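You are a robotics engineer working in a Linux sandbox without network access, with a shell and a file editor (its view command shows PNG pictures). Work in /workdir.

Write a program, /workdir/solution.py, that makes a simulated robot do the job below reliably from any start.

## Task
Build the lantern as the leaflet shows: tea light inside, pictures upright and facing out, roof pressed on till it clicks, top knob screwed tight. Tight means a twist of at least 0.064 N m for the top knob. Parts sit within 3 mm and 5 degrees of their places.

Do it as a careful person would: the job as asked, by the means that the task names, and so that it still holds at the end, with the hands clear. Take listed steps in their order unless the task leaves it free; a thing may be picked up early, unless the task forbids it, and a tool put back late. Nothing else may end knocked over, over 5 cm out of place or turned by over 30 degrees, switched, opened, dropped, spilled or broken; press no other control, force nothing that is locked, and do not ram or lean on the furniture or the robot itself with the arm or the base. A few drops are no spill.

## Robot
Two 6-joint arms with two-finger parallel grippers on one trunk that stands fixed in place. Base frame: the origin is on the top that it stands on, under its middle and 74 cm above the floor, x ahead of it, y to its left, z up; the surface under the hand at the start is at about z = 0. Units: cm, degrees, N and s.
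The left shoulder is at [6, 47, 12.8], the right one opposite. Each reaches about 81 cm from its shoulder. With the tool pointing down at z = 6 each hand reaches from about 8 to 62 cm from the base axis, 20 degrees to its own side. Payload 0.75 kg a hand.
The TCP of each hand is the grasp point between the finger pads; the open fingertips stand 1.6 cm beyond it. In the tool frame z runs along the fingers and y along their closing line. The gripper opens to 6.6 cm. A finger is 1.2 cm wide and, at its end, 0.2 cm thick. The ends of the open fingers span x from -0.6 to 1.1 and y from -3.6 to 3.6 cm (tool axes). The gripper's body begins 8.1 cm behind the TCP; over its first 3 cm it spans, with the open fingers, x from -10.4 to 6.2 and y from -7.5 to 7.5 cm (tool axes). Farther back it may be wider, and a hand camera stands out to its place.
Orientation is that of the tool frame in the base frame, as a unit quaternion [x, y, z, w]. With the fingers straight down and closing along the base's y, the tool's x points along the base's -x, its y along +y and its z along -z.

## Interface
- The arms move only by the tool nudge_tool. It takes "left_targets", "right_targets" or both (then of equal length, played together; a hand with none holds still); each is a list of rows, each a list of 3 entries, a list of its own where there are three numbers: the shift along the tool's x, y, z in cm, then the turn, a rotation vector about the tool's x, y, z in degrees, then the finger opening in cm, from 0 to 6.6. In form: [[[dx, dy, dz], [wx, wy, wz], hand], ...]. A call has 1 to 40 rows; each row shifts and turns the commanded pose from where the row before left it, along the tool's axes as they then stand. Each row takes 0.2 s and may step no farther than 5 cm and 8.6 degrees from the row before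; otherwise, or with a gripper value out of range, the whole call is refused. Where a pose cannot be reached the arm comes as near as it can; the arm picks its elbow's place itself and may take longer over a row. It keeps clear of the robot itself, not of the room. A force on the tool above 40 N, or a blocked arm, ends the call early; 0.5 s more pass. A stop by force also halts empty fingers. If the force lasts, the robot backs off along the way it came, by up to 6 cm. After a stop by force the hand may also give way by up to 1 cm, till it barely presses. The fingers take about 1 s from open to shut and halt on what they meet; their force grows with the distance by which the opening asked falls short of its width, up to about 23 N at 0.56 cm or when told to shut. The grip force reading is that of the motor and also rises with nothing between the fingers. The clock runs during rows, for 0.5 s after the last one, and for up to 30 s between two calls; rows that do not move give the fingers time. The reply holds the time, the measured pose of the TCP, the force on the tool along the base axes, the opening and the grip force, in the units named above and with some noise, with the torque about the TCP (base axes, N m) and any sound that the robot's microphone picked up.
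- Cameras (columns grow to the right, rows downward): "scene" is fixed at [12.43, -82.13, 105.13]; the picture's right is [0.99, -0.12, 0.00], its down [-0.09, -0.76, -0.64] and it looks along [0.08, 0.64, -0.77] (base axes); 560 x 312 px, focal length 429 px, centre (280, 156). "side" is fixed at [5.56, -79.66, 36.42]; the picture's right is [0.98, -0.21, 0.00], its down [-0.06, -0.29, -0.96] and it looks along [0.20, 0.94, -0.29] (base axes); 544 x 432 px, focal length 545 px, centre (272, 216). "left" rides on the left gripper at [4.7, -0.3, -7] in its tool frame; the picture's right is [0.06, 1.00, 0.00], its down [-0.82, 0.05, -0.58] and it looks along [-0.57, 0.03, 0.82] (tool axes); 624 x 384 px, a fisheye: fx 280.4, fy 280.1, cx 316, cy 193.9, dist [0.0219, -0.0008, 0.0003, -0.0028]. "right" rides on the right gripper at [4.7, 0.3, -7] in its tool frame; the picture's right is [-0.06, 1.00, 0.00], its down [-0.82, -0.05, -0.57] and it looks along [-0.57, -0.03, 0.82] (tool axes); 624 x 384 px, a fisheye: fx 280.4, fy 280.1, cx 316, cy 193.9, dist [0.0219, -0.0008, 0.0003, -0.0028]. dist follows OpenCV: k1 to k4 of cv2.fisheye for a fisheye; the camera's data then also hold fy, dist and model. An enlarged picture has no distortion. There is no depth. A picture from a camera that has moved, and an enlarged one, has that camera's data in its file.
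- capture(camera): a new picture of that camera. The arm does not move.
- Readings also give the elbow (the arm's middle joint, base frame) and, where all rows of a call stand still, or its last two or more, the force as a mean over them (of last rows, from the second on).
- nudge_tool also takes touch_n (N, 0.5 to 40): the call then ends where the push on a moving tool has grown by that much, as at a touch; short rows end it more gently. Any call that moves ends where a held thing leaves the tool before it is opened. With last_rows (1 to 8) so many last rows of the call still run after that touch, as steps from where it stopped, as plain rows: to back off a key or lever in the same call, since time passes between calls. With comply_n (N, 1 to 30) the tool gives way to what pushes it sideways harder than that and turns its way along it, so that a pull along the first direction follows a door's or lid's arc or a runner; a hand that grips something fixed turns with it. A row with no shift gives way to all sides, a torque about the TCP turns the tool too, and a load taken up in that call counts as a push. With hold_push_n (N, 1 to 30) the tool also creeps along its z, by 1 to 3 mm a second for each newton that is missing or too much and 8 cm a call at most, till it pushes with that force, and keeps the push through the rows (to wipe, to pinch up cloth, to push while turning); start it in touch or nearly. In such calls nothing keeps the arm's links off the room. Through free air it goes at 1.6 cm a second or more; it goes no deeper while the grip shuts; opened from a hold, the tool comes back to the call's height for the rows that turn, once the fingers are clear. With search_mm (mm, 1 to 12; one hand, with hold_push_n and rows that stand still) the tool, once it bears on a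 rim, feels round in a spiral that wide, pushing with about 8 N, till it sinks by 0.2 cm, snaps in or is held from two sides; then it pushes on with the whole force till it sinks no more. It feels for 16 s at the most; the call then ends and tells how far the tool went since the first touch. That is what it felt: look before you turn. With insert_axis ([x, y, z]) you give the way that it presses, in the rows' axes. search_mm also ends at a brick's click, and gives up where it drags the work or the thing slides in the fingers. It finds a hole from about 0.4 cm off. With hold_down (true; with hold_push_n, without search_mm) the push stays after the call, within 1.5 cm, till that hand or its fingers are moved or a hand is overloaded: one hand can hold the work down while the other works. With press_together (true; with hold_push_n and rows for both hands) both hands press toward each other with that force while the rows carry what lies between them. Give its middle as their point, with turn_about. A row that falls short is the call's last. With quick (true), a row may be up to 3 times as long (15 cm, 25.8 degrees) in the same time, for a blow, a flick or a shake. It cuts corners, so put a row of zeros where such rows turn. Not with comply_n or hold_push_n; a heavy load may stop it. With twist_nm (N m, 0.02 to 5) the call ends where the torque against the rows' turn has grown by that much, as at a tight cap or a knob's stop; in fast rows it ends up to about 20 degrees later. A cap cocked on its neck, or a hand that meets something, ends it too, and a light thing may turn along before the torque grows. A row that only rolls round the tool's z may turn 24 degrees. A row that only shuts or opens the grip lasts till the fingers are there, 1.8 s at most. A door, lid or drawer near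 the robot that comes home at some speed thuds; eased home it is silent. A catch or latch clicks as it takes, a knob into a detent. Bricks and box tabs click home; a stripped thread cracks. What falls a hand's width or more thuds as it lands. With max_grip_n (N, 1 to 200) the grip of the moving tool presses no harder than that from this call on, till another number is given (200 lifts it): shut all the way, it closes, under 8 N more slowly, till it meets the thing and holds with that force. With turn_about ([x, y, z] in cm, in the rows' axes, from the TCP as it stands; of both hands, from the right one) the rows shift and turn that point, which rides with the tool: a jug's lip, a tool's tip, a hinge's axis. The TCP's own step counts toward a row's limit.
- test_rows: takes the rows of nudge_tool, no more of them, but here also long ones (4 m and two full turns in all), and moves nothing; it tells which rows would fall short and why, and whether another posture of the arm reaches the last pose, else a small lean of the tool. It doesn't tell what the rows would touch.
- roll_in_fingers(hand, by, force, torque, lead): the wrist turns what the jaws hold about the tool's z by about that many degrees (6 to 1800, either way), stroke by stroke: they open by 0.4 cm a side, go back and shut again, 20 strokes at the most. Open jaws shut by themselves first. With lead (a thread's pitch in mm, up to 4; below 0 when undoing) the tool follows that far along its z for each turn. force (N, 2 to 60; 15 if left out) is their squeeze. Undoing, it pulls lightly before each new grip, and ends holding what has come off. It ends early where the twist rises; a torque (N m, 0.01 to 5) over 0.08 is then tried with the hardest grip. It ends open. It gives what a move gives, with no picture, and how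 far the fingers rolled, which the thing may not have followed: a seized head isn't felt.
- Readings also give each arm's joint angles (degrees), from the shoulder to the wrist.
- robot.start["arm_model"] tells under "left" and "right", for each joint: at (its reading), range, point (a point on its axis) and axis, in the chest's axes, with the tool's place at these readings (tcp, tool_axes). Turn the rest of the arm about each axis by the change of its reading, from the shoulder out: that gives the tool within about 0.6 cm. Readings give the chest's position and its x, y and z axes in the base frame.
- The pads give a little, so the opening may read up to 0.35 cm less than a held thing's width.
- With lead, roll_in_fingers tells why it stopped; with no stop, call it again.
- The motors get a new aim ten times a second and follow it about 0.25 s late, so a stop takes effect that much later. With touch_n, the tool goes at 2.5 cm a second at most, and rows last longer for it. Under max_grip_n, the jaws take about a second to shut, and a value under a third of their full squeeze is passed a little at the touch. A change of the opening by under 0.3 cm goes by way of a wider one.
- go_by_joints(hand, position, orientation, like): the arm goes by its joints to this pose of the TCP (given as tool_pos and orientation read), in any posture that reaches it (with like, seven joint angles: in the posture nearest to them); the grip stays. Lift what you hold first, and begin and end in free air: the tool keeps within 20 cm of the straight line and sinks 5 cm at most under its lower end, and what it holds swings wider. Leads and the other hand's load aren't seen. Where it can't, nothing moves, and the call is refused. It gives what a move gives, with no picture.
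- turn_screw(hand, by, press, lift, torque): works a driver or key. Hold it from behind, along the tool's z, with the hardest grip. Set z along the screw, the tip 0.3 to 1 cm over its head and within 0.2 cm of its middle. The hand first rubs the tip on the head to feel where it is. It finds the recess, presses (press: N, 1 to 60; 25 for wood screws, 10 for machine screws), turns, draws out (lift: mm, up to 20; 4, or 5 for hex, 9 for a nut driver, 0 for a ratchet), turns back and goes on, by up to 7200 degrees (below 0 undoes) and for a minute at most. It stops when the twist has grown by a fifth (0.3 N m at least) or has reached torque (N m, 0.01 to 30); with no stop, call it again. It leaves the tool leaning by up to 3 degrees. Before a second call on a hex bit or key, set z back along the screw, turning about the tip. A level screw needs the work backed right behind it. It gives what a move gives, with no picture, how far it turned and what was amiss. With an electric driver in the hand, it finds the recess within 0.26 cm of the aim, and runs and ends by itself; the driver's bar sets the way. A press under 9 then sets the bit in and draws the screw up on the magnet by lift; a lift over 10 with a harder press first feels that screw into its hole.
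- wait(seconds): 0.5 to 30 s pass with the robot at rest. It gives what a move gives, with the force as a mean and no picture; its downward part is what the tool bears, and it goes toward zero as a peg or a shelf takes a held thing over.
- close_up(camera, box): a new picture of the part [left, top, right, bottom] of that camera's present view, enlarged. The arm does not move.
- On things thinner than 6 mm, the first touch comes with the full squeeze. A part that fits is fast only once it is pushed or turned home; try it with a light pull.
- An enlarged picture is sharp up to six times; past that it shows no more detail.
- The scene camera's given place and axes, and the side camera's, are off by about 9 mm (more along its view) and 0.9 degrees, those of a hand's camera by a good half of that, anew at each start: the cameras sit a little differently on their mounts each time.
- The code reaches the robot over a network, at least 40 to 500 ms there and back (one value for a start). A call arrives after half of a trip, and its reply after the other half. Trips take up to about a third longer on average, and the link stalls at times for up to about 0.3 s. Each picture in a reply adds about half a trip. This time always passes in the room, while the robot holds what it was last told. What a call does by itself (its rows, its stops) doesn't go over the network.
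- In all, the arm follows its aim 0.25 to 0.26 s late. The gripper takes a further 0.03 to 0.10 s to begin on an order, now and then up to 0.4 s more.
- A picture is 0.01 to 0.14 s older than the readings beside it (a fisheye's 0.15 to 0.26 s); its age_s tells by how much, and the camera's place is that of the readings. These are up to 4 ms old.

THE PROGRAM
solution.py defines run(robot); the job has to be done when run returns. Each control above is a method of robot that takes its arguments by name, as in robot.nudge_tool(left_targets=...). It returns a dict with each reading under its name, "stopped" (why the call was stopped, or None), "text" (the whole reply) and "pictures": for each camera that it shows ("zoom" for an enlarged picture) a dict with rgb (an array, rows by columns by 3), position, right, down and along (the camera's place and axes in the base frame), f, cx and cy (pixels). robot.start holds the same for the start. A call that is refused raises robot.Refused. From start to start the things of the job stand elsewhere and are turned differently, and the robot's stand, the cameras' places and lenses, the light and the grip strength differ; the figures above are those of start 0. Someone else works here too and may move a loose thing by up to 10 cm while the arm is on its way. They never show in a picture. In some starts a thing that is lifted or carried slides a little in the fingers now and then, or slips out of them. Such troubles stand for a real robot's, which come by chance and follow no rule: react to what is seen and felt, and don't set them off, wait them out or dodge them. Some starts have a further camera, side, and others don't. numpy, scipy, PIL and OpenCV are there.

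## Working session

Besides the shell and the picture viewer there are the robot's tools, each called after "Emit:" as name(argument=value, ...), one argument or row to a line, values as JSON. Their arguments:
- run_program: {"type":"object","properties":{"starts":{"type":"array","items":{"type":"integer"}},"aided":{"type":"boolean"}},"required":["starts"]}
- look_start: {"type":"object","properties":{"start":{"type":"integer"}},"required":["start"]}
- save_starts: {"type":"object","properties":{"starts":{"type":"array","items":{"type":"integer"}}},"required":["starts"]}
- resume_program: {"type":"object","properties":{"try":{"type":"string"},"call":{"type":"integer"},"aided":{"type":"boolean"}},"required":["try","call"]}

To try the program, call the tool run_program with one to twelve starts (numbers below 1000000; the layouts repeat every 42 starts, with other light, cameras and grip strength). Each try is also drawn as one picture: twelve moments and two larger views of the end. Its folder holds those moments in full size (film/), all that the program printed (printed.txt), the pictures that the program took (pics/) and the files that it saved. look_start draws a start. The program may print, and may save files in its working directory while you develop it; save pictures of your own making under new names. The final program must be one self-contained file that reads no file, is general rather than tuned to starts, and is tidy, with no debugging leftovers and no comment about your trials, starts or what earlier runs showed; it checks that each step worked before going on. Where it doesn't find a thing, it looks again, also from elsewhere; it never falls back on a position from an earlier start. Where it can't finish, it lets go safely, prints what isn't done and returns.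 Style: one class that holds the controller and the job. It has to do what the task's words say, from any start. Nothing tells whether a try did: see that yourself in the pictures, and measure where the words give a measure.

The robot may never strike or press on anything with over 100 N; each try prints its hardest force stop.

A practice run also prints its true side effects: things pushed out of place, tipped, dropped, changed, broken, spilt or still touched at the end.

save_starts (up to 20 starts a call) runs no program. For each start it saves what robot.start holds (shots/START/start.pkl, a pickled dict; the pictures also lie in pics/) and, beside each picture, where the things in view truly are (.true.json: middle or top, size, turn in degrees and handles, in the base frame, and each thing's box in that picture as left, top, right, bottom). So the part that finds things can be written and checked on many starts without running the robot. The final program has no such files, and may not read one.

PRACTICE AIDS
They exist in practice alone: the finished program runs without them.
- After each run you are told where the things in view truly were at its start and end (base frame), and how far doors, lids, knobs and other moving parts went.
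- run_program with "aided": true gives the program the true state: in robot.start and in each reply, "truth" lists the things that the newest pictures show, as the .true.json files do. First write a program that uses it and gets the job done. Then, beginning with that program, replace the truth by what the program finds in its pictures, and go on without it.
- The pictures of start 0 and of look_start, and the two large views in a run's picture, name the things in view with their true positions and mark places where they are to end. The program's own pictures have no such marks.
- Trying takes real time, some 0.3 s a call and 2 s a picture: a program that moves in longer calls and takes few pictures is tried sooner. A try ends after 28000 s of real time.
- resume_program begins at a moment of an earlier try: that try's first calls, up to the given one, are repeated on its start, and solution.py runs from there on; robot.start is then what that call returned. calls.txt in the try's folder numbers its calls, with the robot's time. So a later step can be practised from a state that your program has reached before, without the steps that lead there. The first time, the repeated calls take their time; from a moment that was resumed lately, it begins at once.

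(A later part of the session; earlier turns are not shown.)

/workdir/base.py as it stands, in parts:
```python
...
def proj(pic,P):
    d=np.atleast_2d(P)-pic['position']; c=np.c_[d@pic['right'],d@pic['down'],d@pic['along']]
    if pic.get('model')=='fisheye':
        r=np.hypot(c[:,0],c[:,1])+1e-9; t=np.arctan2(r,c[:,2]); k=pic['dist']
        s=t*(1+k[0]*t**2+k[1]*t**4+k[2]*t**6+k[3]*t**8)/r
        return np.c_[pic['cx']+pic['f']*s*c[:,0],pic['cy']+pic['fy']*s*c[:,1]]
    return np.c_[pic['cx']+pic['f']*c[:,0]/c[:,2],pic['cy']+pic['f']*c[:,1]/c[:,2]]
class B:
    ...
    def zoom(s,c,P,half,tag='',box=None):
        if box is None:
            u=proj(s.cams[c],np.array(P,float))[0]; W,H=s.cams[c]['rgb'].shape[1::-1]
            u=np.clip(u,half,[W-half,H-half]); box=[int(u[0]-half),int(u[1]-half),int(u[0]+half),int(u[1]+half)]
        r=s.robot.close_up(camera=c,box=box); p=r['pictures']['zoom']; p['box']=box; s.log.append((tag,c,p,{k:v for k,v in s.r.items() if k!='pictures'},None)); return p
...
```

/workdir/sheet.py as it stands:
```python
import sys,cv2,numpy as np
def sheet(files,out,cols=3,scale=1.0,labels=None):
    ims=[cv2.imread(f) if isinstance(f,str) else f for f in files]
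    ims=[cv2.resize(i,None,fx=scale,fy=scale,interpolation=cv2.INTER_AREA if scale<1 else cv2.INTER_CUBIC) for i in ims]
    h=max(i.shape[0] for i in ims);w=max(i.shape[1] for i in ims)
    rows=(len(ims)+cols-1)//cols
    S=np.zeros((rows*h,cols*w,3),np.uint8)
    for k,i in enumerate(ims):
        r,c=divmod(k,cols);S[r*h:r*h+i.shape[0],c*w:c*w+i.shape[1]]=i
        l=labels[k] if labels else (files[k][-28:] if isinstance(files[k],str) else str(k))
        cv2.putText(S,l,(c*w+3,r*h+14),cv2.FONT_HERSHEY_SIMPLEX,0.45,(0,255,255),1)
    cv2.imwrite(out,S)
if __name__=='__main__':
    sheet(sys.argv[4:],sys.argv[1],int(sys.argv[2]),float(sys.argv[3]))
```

View /workdir/tmp/a.png

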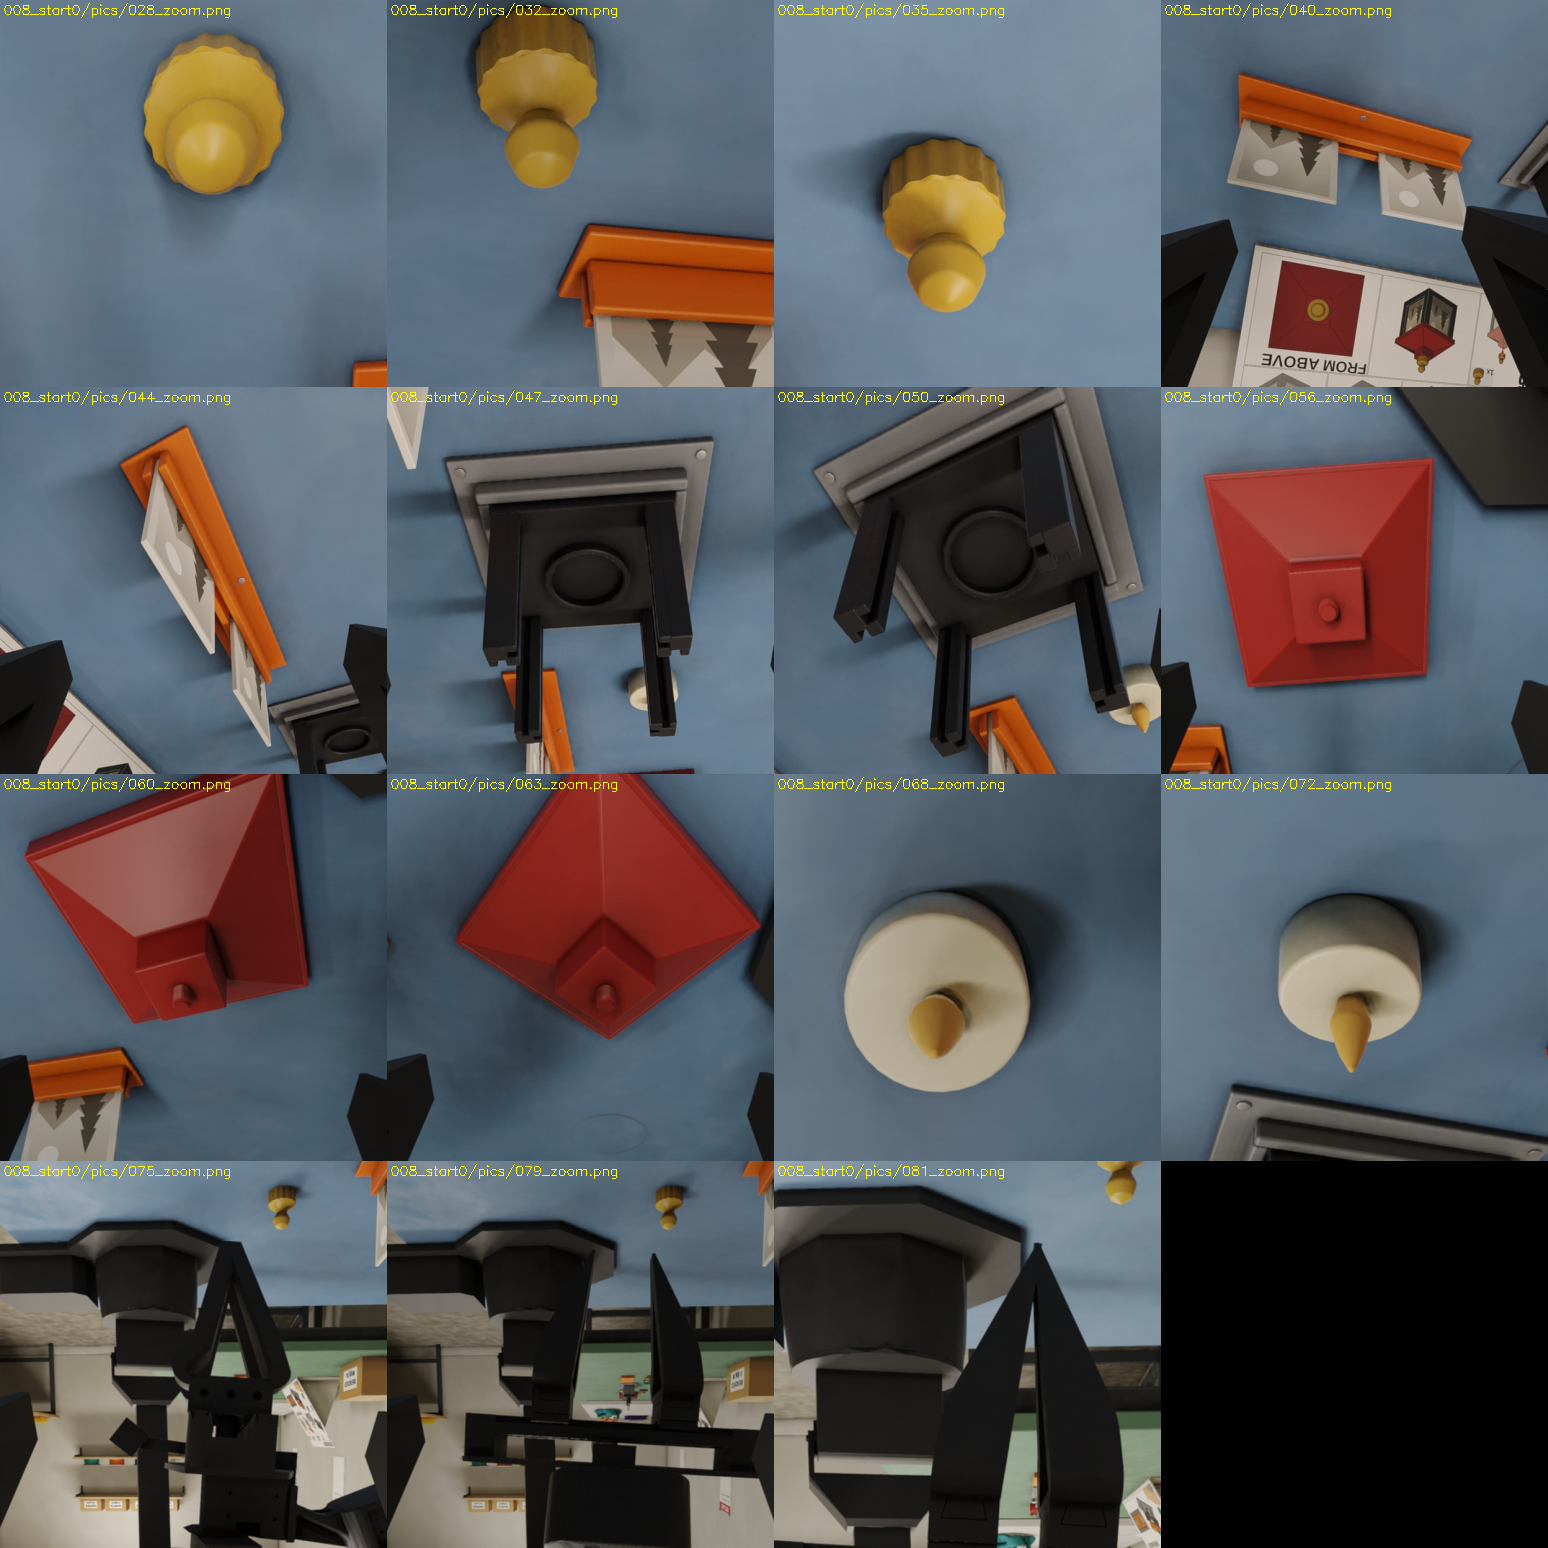

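```bash
cd /workdir; R=runs/008_start0; python3 - <<'E'
import cv2,glob,numpy as np
from sheet import sheet
fs=sorted(glob.glob('runs/008_start0/pics/*zoom.png'))[:6]
ims=[(255*(cv2.imread(f)/255.)**0.6).astype(np.uint8) for f in fs]
sheet(ims,'tmp/a.png',3,0.85)
E
```

```text
(no output)
```

View /workdir/tmp/a.png

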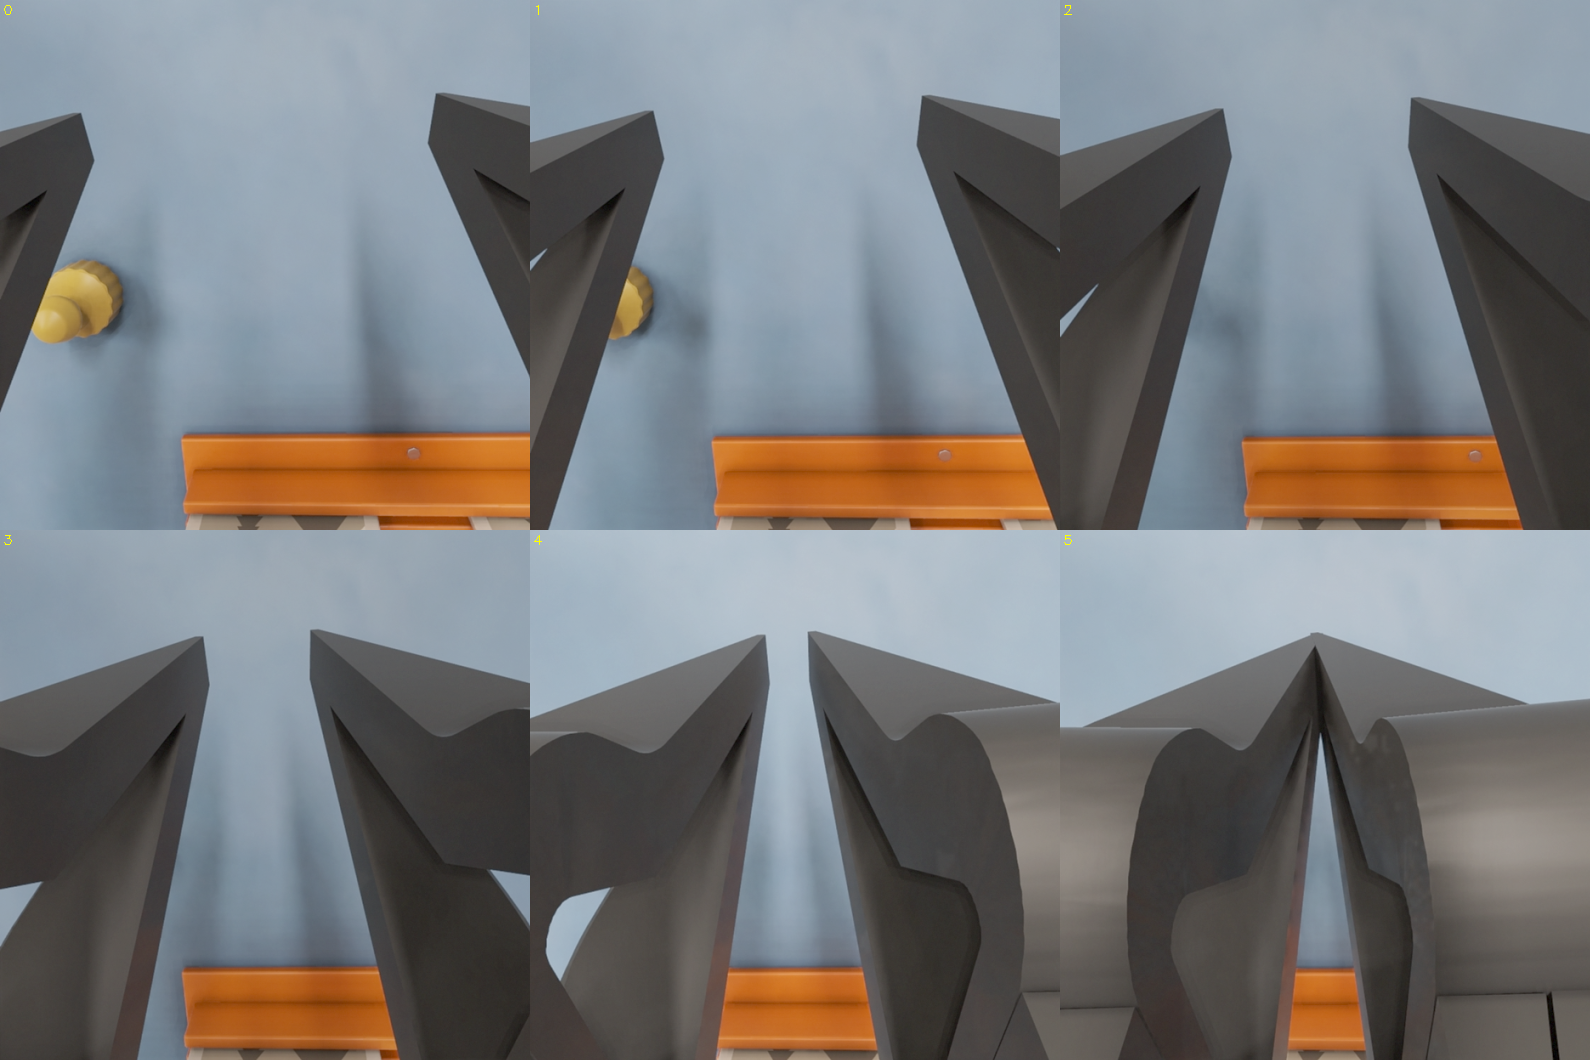

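```bash
cd /workdir; cat > vis0.py <<'E'
"""scratch version of the model fitter, used to measure the parts"""
import numpy as np, cv2
from types import SimpleNamespace as NS
from scipy.spatial import ConvexHull
from scipy.spatial.transform import Rotation as Rot
def rigid(p=(0,0,0),R=None):
    T=np.eye(4);T[:3,3]=p
    if R is not None:T[:3,:3]=R
    return T
def rot(v): return Rot.from_rotvec(v,degrees=True).as_matrix()
def apply(T,P): return P@T[:3,:3].T+T[:3,3]
inv=np.linalg.inv
def twist(x,o):
    R=Rot.from_rotvec(x[3:]).as_matrix(); return rigid(o+x[:3]-R@o,R)
def box(x,y,z): return np.array([[a,b,c] for a in x for b in y for c in z],float)
def frustum(h0,z0,h1,z1): return np.r_[box((-h0,h0),(-h0,h0),(z0,)),box((-h1,h1),(-h1,h1),(z1,))]
def lathe(prof,n=32):
    a=np.arange(n)*2*np.pi/n
    return np.concatenate([np.c_[r*np.cos(a),r*np.sin(a),np.full(n,z)] for r,z in prof])
def shape(solids,gap=0.25):
    planes=[];first=[];mats=[];S=[];off=0;verts=np.concatenate([v for v,m in solids])
    for k,(V,m) in enumerate(solids):
        H=ConvexHull(V); eq=H.equations
        same=(np.abs(eq[:,None]-eq[None]).max(2)<1e-5).argmax(1); u,face=np.unique(same,return_inverse=True)
        first.append(sum(map(len,planes)));planes.append(eq[u]);mats.append(m)
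        for i,nb in enumerate(H.neighbors):
            for c,j in enumerate(nb):
                if j>i and face[i]!=face[j]:
                    a,b=sorted(np.delete(H.simplices[i],c)); L=np.linalg.norm(V[b]-V[a]); n=max(1,int(round(L/gap)))
                    for t in (np.arange(n)+.5)/n: S.append(np.r_[V[a]+t*(V[b]-V[a]),(V[b]-V[a])/L,eq[i,:3],eq[j,:3],k,a+off,b+off,t])
        off+=len(V)
    S=np.array(S)
    return NS(planes=np.concatenate(planes),first=np.array(first),mats=np.array(mats),pts=S[:,:3],dirs=S[:,3:6],na=S[:,6:9],nb=S[:,9:12],solid=S[:,12].astype(int),ia=S[:,13].astype(int),ib=S[:,14].astype(int),t=S[:,15],verts=verts)
def camera(p):
    T=rigid(p['position'],Rot.from_matrix(np.c_[p['right'],p['down'],p['along']]).as_matrix())
    return NS(T=T,read=T.copy(),f=np.array([p['f'],p.get('fy',p['f'])]),c=np.array([p['cx'],p['cy']])-.5,dist=p.get('dist'),rgb=p['rgb'],size=np.array(p['rgb'].shape[1::-1]),
              img=cv2.GaussianBlur(np.log(p['rgb'].astype(np.float32)+25),(0,0),0.7))
def project(cam,P):
    c=(P-cam.T[:3,3])@cam.T[:3,:3]
    if cam.dist is None: return cam.c+cam.f*c[:,:2]/np.maximum(c[:,2:],1e-3)
    r=np.hypot(c[:,0],c[:,1])+1e-9;t=np.arctan2(r,c[:,2]);k=cam.dist
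    return cam.c+cam.f*c[:,:2]*(t*(1+k[0]*t**2+k[1]*t**4+k[2]*t**6+k[3]*t**8)/r)[:,None]
def rays(cam,uv):
    m=(np.atleast_2d(uv)-cam.c)/cam.f
    if cam.dist is None: d=np.c_[m,np.ones(len(m))]
    else:
        rd=np.hypot(*m.T)+1e-9;t=rd.copy();k=cam.dist
        for _ in range(5): t=rd/(1+k[0]*t**2+k[1]*t**4+k[2]*t**6+k[3]*t**8)
        d=np.c_[m*(np.sin(t)/rd)[:,None],np.cos(t)]
    return (d/np.linalg.norm(d,axis=1)[:,None])@cam.T[:3,:3].T
def cast(bodies,o,D):
    n=len(D);best=np.full(n,np.inf);mat=np.full(n,-1);nor=np.zeros((n,3));who=np.full(n,-1)
    for k,b in enumerate(bodies):
        s=b.shape;N=s.planes[:,:3]@b.T[:3,:3].T;h=N@(o-b.T[:3,3])+s.planes[:,3]
        den=D@N.T;den[den==0]=1e-12;t=-h/den
        ent=np.where(den<0,t,-np.inf)
        ti=np.maximum.reduceat(ent,s.first,1);to=np.minimum.reduceat(np.where(den>0,t,np.inf),s.first,1)
        ti[(ti>to)|(ti<0)]=np.inf;j=ti.argmin(1);d=ti[np.arange(n),j];m=d<best
        best[m]=d[m];mat[m]=s.mats[j[m]];who[m]=k;nor[m]=N[(ent[m]==d[m,None]).argmax(1)]
    return best,mat,nor,who
def edges(cam,bodies,k,side=1.5):
    b=bodies[k];s=b.shape;R=b.T[:3,:3];P=apply(b.T,s.pts);o=cam.T[:3,3];v=P-o
    fa=((s.na@R.T)*v).sum(1)<0;fb=((s.nb@R.T)*v).sum(1)<0
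    uv=project(cam,P)
    ok=((fa!=fb)|(fa&((s.na*s.nb).sum(1)<0.85)))&(uv>4).all(1)&(uv<cam.size-5).all(1)&(v@cam.T[:3,2]>1)
    i=np.flatnonzero(ok);P=P[i];uv=uv[i]
    t=project(cam,P+0.01*s.dirs[i]@R.T)-uv;L=np.linalg.norm(t,axis=1)+1e-12;n=np.c_[-t[:,1],t[:,0]]/L[:,None]
    dist=np.linalg.norm(P-o,axis=1)
    d0=cast(bodies,o,(P-o)/dist[:,None])[0]
    da,ma,na,wa=cast(bodies,o,rays(cam,uv-side*n));db,mb,nb,wb=cast(bodies,o,rays(cam,uv+side*n))
    with np.errstate(invalid='ignore'):
        flat=(ma==mb)&((na*nb).sum(1)>0.9)
    ok=(d0>dist-0.05)&~flat&((wa==k)|(wb==k))&(L*dist/cam.f[0]>0.002)
    return NS(i=i[ok],uv=uv[ok],n=n[ok],ma=ma[ok],mb=mb[ok])
def profile(cam,e,L):
    s=np.arange(-L-1,L+1.01,.5,dtype=np.float32)
    g=(e.uv[:,None]+s[None,:,None]*e.n[:,None]).astype(np.float32)
    p=cv2.remap(cam.img,g[...,0],g[...,1],cv2.INTER_LINEAR,borderMode=cv2.BORDER_REPLICATE)
    d=p[:,4:]-p[:,:-4]; lum=d.mean(2,keepdims=True)
    G=np.sqrt((lum[...,0])**2+4*((d-lum)**2).sum(2))
    peak=(G>=np.roll(G,1,1))&(G>=np.roll(G,-1,1));peak[:,[0,-1]]=False
    a,c=np.roll(G,1,1),np.roll(G,-1,1)
    pos=s[2:-2]+.5*np.clip(.5*(a-c)/np.minimum(a-2*G+c,-1e-6),-.5,.5)
    w=peak*np.clip((G-0.04)/0.2,0,1)
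    return pos,w
def overlay(cam,bodies,ks=None,gamma=0.7,scale=1):
    im=(255*(cam.rgb[...,::-1]/255.)**gamma).astype(np.uint8).copy()
    im=cv2.resize(im,None,fx=scale,fy=scale,interpolation=cv2.INTER_CUBIC)
    for k in (ks if ks is not None else range(len(bodies))):
        e=edges(cam,bodies,k)
        for u,a,b in zip(e.uv,e.ma,e.mb): cv2.circle(im,tuple(int(x) for x in ((u+.5)*scale-.5)*8),7,(0,255,0) if a!=b else (0,255,255),-1,cv2.LINE_AA,3)
    return im
E
cat > geo.py <<'E'
from vis0 import *
BLACK,GREY,ORANGE,WHITE,RED,BRASS=range(6)
def frame_solids(p):
    H=4.4;top=9.8
    S=[(box((-p['nh'],p['nh']),(-p['nh'],p['nh']),(0,p['nz'])),GREY),(box((-p['rh'],p['rh']),(-p['rh'],p['rh']),(p['nz'],p['rz'])),GREY),(box((-H,H),(-H,H),(p['rz'],p['bz'])),BLACK)]
    for a in(1,-1):
        for b in(1,-1):
            for x,y in(((p['core'],H),(p['core'],H)),((p['lip'],H),(p['in'],p['core'])),((p['in'],p['core']),(p['lip'],H)),((p['in'],p['blk']),(p['in'],p['blk']))):
                S.append((box(a*np.array(x),b*np.array(y),(p['bz'],top)),BLACK))
    S.append((lathe([(p['ring'],p['bz']),(p['ring'],p['ringz'])]),BLACK))
    return S
FP=dict(nh=5.9,nz=0.4,rh=4.95,rz=1.0,bz=1.5,core=3.5,lip=4.05,blk=3.6,ring=2.25,ringz=1.9);FP['in']=2.95
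def rack_solids(p):
    S=[(box((-p['w'],p['w']),(-p['l'],p['l']),(0,0.4)),ORANGE)]
    S+=[(box((-p['o'],-p['i']),(-p['wl'],p['wl']),(0.4,p['h'])),ORANGE),(box((p['i'],p['o']),(-p['wl'],p['wl']),(0.4,p['h'])),ORANGE)]
    for y in(-5,5): S.append((box((-.15,.15),(y-p['pw'],y+p['pw']),(0.4,p['ph'])),WHITE))
    return S
RP=dict(w=2.0,l=9.0,o=0.7,i=0.25,wl=8.6,h=2.4,pw=3.4,ph=8.3)
def roof_solids(p):
    return [(frustum(4.9,0,4.9,p['sk']),RED),(frustum(p['e'],p['sk'],p['b'],p['z1']),RED),(frustum(p['b'],p['z1'],p['b'],p['z2']),RED),(lathe([(p['r'],p['z2']),(p['r'],5.5)],16),RED)]
OP=dict(sk=0.8,e=4.75,b=1.5,z1=2.8,z2=4.6,r=0.4)
def light_solids(p):
    return [(lathe([(p['r'],0),(p['r'],p['h'])]),WHITE),(lathe([(p['r0'],p['h']),(p['r1'],p['z1']),(p['r2'],p['z2']),(0.03,4.0)],24),BRASS)]
LP=dict(r=1.85,h=1.7,r0=0.3,r1=0.5,z1=2.4,r2=0.3,z2=3.3)
def knob_solids(p):
    return [(lathe([(p['r'],0),(p['r'],p['h']),(p['rn'],p['zn'])]),BRASS),(lathe([(p['rn'],p['zn']),(p['rb'],p['zb']),(p['rt'],p['zt']),(0.1,3.4)],24),BRASS)]
KP=dict(r=1.27,h=1.2,rn=0.45,zn=1.8,rb=0.8,zb=2.6,rt=0.5,zt=3.25)
def calib(cams,specs,sigmas,freepar=True,prior=(1.0,0.1)):
    """specs: list of (fn,params,[poses]); cams with shared pose groups via cam.grp"""
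    grps=sorted({c.grp for c in cams});names=[(k,n) for k,(fn,p,Ts) in enumerate(specs) for n in p] if freepar else []
    for sg in sigmas:
        bodies=[];dV={}
        for k,(fn,p,Ts) in enumerate(specs):
            sh=shape(fn(p))
            for n in p:
                dV[k,n]=(np.concatenate([v for v,m in fn({**p,n:p[n]+1e-3})])-sh.verts)/1e-3
            bodies+=[NS(shape=sh,T=T,spec=k) for T in Ts]
        nv=6*len(grps)+len(names);H=np.zeros((nv,nv));g=np.zeros(nv);tot=0;n=0;rr=[]
        for c in cams:
            gi=grps.index(c.grp)*6
            s=sg*max(1,c.f[0]/600)
            for k,b in enumerate(bodies):
                e=edges(c,bodies,k)
                if len(e.i)<3: continue
                pos,w=profile(c,e,int(3*s+2));w=w*np.exp(-.5*(pos/s)**2)
                W=w.sum(1);r=(w*pos).sum(1)/(W+1e-9);wt=W/(W+0.15)*np.where(e.ma==e.mb,.4,1)
                P=apply(b.T,b.shape.pts[e.i]);G=np.stack([((project(c,P+1e-3*a)-e.uv)*e.n).sum(1)/1e-3 for a in np.eye(3)],1)
                J=np.zeros((len(r),nv));J[:,gi:gi+3]=-G;J[:,gi+3:gi+6]=-np.cross(P-c.T[:3,3],G)
                for j,(kk,nm) in enumerate(names):
                    if kk==b.spec:
                        d=dV[kk,nm];t=b.shape.t[e.i,None];J[:,6*len(grps)+j]=(G*((d[b.shape.ia[e.i]]*(1-t)+d[b.shape.ib[e.i]]*t)@b.T[:3,:3].T)).sum(1)
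                H+=J.T@(J*wt[:,None])/s**2;g+=J.T@(r*wt)/s**2;tot+=wt.sum();n+=len(wt);rr.append(r[wt>.3])
        H+=np.diag(np.r_[np.tile([1/prior[0]**2]*3+[1/prior[1]**2]*3,len(grps)),np.full(len(names),100.)])
        x=np.linalg.solve(H,g)
        for c in cams:
            gi=grps.index(c.grp)*6;c.T=twist(x[gi:gi+6],c.T[:3,3])@c.T
        for j,(k,nm) in enumerate(names): specs[k][1][nm]+=x[6*len(grps)+j]
    print('inl',round(tot/n,2),'rms',np.concatenate(rr).std().round(2))
    return bodies
E
cat > an3.py <<'E'
import pickle
from geo import *
from sheet import sheet
np.set_printoptions(suppress=True,linewidth=220,precision=2)
log=pickle.load(open('runs/006_start0/log.pkl','rb'))+pickle.load(open('runs/008_start0/log.pkl','rb'))
cams=[];g=-1
for tag,c,p,r,r2 in log:
    if 'box' not in p: g+=1
    cam=camera(p);cam.grp=g;cam.tag=tag;cam.name=c;cam.r=r;cams.append(cam)
pickle.dump(cams,open('tmp/cams.pkl','wb'))
specs=[(frame_solids,FP,[rigid([24.5,0,0])]),(rack_solids,RP,[rigid([29.5,20,0]),rigid([29.5,-20,0])]),(roof_solids,OP,[rigid([19.6,35.7,0],rot([0,0,-87]))]),(light_solids,LP,[rigid([20.2,13.3,0])]),(knob_solids,KP,[rigid([21.4,-32,0])])]
bodies=[NS(shape=shape(fn(p)),T=T) for fn,p,Ts in specs for T in Ts]
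sel=[c for c in cams if c.dist is not None and c.tag in('frame','rack','roof','light')]
sheet([overlay(c,bodies) for c in sel[:12]],'tmp/a.png',3,0.8)
E
python3 an3.py
```

```text
(no output)
```

View /workdir/tmp/a.png

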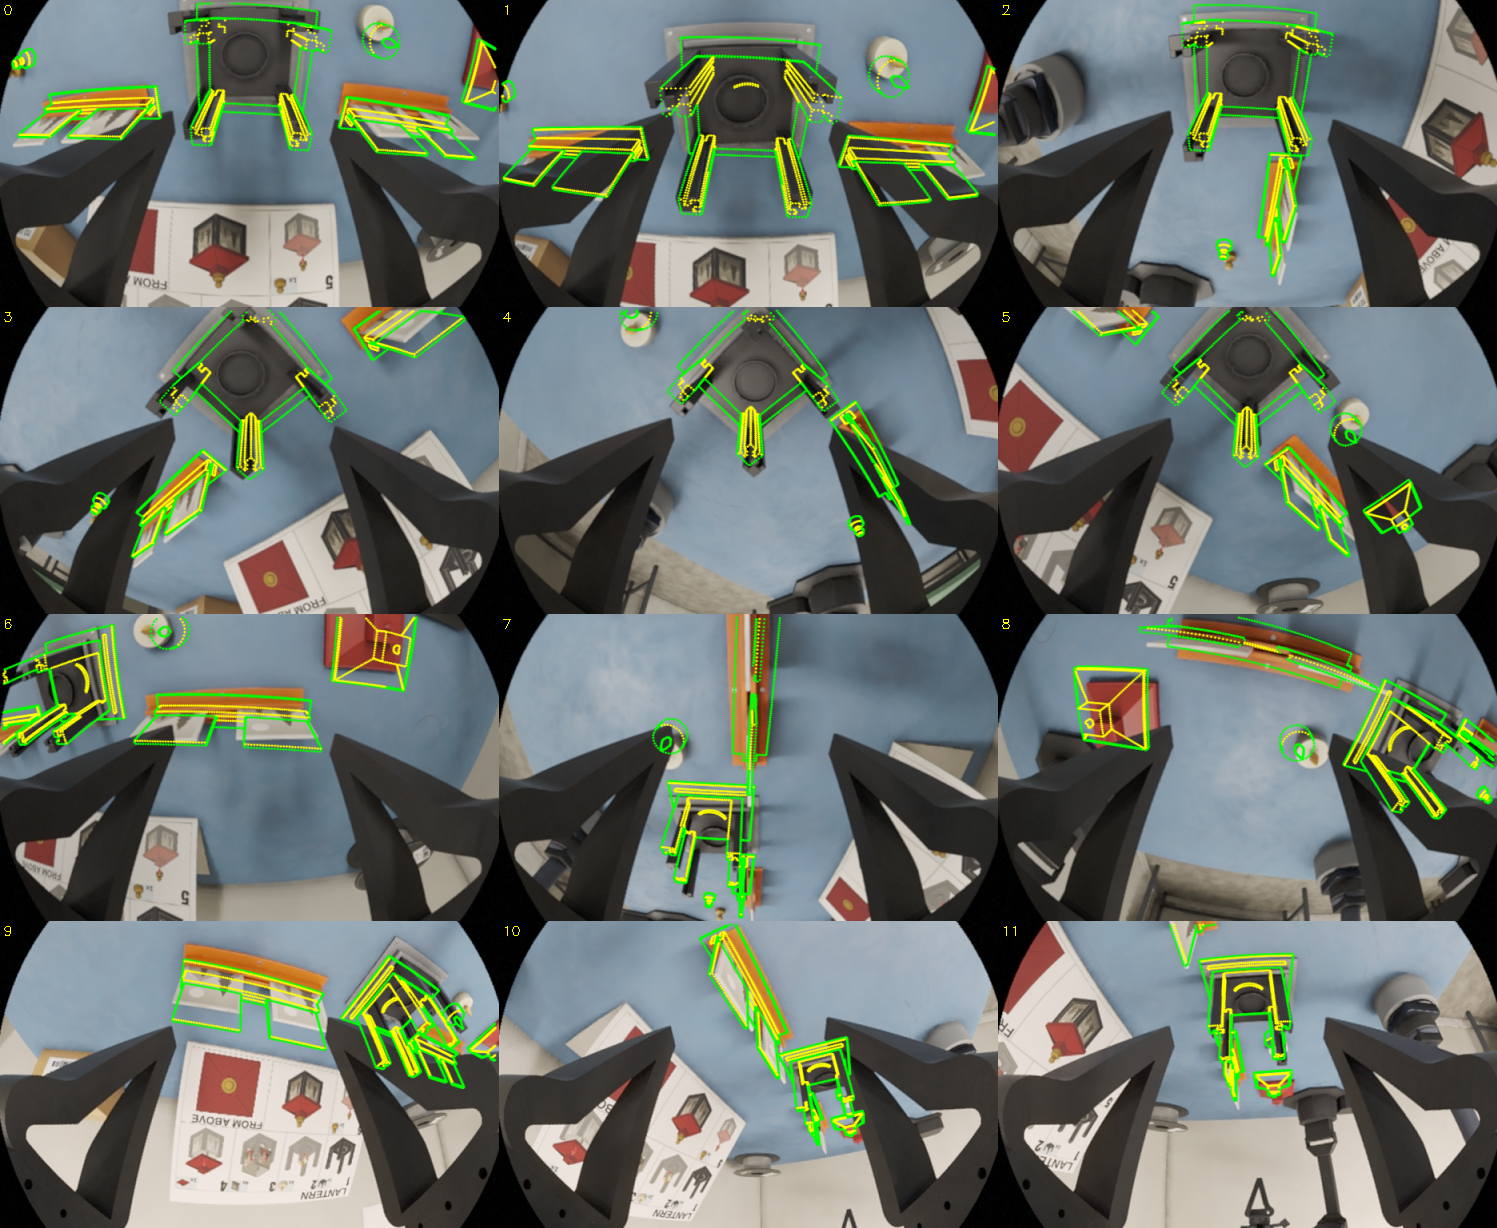

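```bash
cd /workdir; cat >> vis0.py <<'E'

BLACK,GREY,ORANGE,WHITE,RED,BRASS,BENCH=range(7)
PALETTE=np.array([
 [[-3,-.45],[-.3,.25],[-.1,.1]],
 [[-.5,.45],[-.2,.15],[-.1,.1]],
 [[-.35,1.2],[-.15,.35],[-.1,.12]],
 [[-.35,1.2],[-.15,.35],[-.1,.12]],
 [[-2,.6],[.35,3],[-1,-.15]],
 [[-1.2,.8],[.5,3],[.2,1]],
 [[-.7,.4],[-.6,-.24],[-.1,.1]]],np.float32)
PALETTE[ORANGE]=[[-1.5,.6],[.9,3],[-.25,.3]]
SOFT=np.array([.15,.08,.06],np.float32)
REF=np.array([95,118,145.])
def tones(rgb):
    x=rgb.astype(np.float32);s=x[::4,::4].reshape(-1,3)
    blue=s[(s[:,2]>1.15*s[:,0])&(s[:,2]>55)]
    if len(blue)>200: x=x*(REF/np.median(blue,0)).astype(np.float32)
    g=np.log(cv2.GaussianBlur(x,(0,0),0.7)+15)
    return np.dstack([g.mean(2)-np.log(REF+15).mean(),g[...,0]-g[...,2],g[...,1]-(g[...,0]+g[...,2])/2]).astype(np.float32)
def likeness(t,m):
    lo,hi=PALETTE[m,:,0],PALETTE[m,:,1]
    return np.exp(-.5*(((t-np.clip(t,lo,hi))/SOFT)**2).sum(-1))
def sidefit(t,m,other):
    own=likeness(t,np.where(m<0,BENCH,m)[:,None])
    return np.where((m<0)[:,None],np.maximum(own,.5*(1-likeness(t,other[:,None]))),own)
def profile(cam,e,L):
    k=4 if cam.dist is not None else 6
    s=np.arange(-2*L-k,2*L+k+1,dtype=np.float32)/2
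    g=(e.uv[:,None]+s[None,:,None]*e.n[:,None]).astype(np.float32)
    p=cv2.remap(cam.img,g[...,0],g[...,1],cv2.INTER_LINEAR,borderMode=cv2.BORDER_REPLICATE)
    q=cv2.remap(cam.lin,g[...,0],g[...,1],cv2.INTER_LINEAR,borderMode=cv2.BORDER_REPLICATE)
    n=len(s)
    G=np.linalg.norm(q[:,k+2:n-k+2]-q[:,k-2:n-k-2],axis=2)
    a,c=np.roll(G,1,1),np.roll(G,-1,1)
    peak=(G>=a)&(G>c);peak[:,[0,-1]]=False
    pos=s[k:-k]+.5*np.clip(.5*(a-c)/np.minimum(a-2*G+c,-1e-6),-.5,.5)
    A,B=p[:,:-2*k],p[:,2*k:]
    st=np.linalg.norm(A-B,axis=2)
    w=peak*np.clip((st-0.05)/0.2,0,1)*np.clip(G/8,0,1)*(.05+sidefit(A,e.ma,e.mb))*(.05+sidefit(B,e.mb,e.ma))
    return pos,w
_cam=camera
def camera(p):
    c=_cam(p);c.img=tones(p['rgb']);c.lin=cv2.GaussianBlur(p['rgb'].astype(np.float32),(0,0),0.7);return c
def coarse(cam,bodies,ks,span=7,step=0.7):
    P=[];M=[];O=[]
    d=3 if cam.dist is not None else 3*cam.f[0]/400
    for k in ks:
        e=edges(cam,bodies,k,side=d);m=e.ma!=e.mb
        P.append(np.stack([rays(cam,e.uv[m]-d*e.n[m]),rays(cam,e.uv[m]+d*e.n[m])],1) if m.any() else np.zeros((0,2,3)));M.append(np.c_[e.ma[m],e.mb[m]])
    P=np.concatenate(P);M=np.concatenate(M);M[M<0]=BENCH
    i=np.linspace(0,len(P)-1,min(250,len(P))).astype(int);P=P[i];M=M[i]
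    maps=np.stack([cv2.GaussianBlur(likeness(cam.img,m),(0,0),d/2) for m in range(7)])
    ax=P.mean((0,1));ax/=np.linalg.norm(ax);a=np.cross(ax,cam.T[:3,0]);a/=np.linalg.norm(a);b=np.cross(ax,a)
    g=np.arange(-span,span+.01,step);C=np.array([x*a+y*b+z*ax for z in(-5,-2.5,0,2.5,5) for x in g for y in g]);Rs=rot(C)
    uv=project(cam,(P.reshape(-1,3)@Rs).reshape(-1,3)+cam.T[:3,3]).round().astype(int)
    ok=((uv>=0)&(uv<cam.size)).all(1);uv=np.clip(uv,0,cam.size-1)
    v=(maps[np.tile(M.ravel(),len(C)),uv[:,1],uv[:,0]]*ok).reshape(len(C),-1,2).prod(2).mean(1)
    j=v.argmax();cam.T=cam.T.copy();cam.T[:3,:3]=Rs[j]@cam.T[:3,:3];return v[j]
E
cat >> geo.py <<'E'
def finger_solids(p,g=None):
    V=np.array([[p['xa'],p['y0'],p['z']],[p['xb'],p['y0'],p['z']],[p['xa'],p['y0']+p['t'],p['z']],[p['xb'],p['y0']+p['t'],p['z']],[p['xc'],p['yi'],-4],[p['xd'],p['yi'],-4],[p['xe'],p['yo'],-4],[p['xd'],p['yo'],-4]])
    return V
GP=dict(xa=0.7,xb=-0.6,z=1.6,y0=0,t=0.15,xc=2.2,xd=-1.8,yi=0.3,yo=2.0,xe=2.2)
MOUNT={'left':rigid([4.735,-.29,-7.03],Rot.from_matrix(np.c_[[.06,1,0],[-.82,.05,-.575],[-.574,.035,.818]]).as_matrix()),'right':rigid([4.75,.28,-6.95],Rot.from_matrix(np.c_[[-.06,1,0],[-.82,-.05,-.575],[-.574,-.035,.818]]).as_matrix())}
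E
cat > an4.py <<'E'
import pickle
from geo import *
from sheet import sheet
np.set_printoptions(suppress=True,linewidth=220,precision=2)
log=pickle.load(open('runs/008_start0/log.pkl','rb'))
cams=[]
for tag,c,p,r,r2 in log:
    if tag!='finger':continue
    cam=camera(p);cam.T=MOUNT[c].copy();cam.g=r['right_opening'];cam.grp=0;cams.append(cam)
pickle.dump(cams,open('tmp/fcams.pkl','wb'))
def fb(p,g):
    V=finger_solids(p);return [NS(shape=shape([(V*[1,s,1],BLACK)],0.1),T=rigid([0,s*g/2,0])) for s in(1,-1)]
sheet([overlay(c,fb(GP,c.g)) for c in cams[1::2]],'tmp/a.png',3,0.8)
print([c.g for c in cams])
E
python3 an4.py
```

```text
[6.59, 6.59, 4.99, 4.99, 3.52, 3.52, 2.02, 2.02, 0.82, 0.82, 0.0, 0.0]
```

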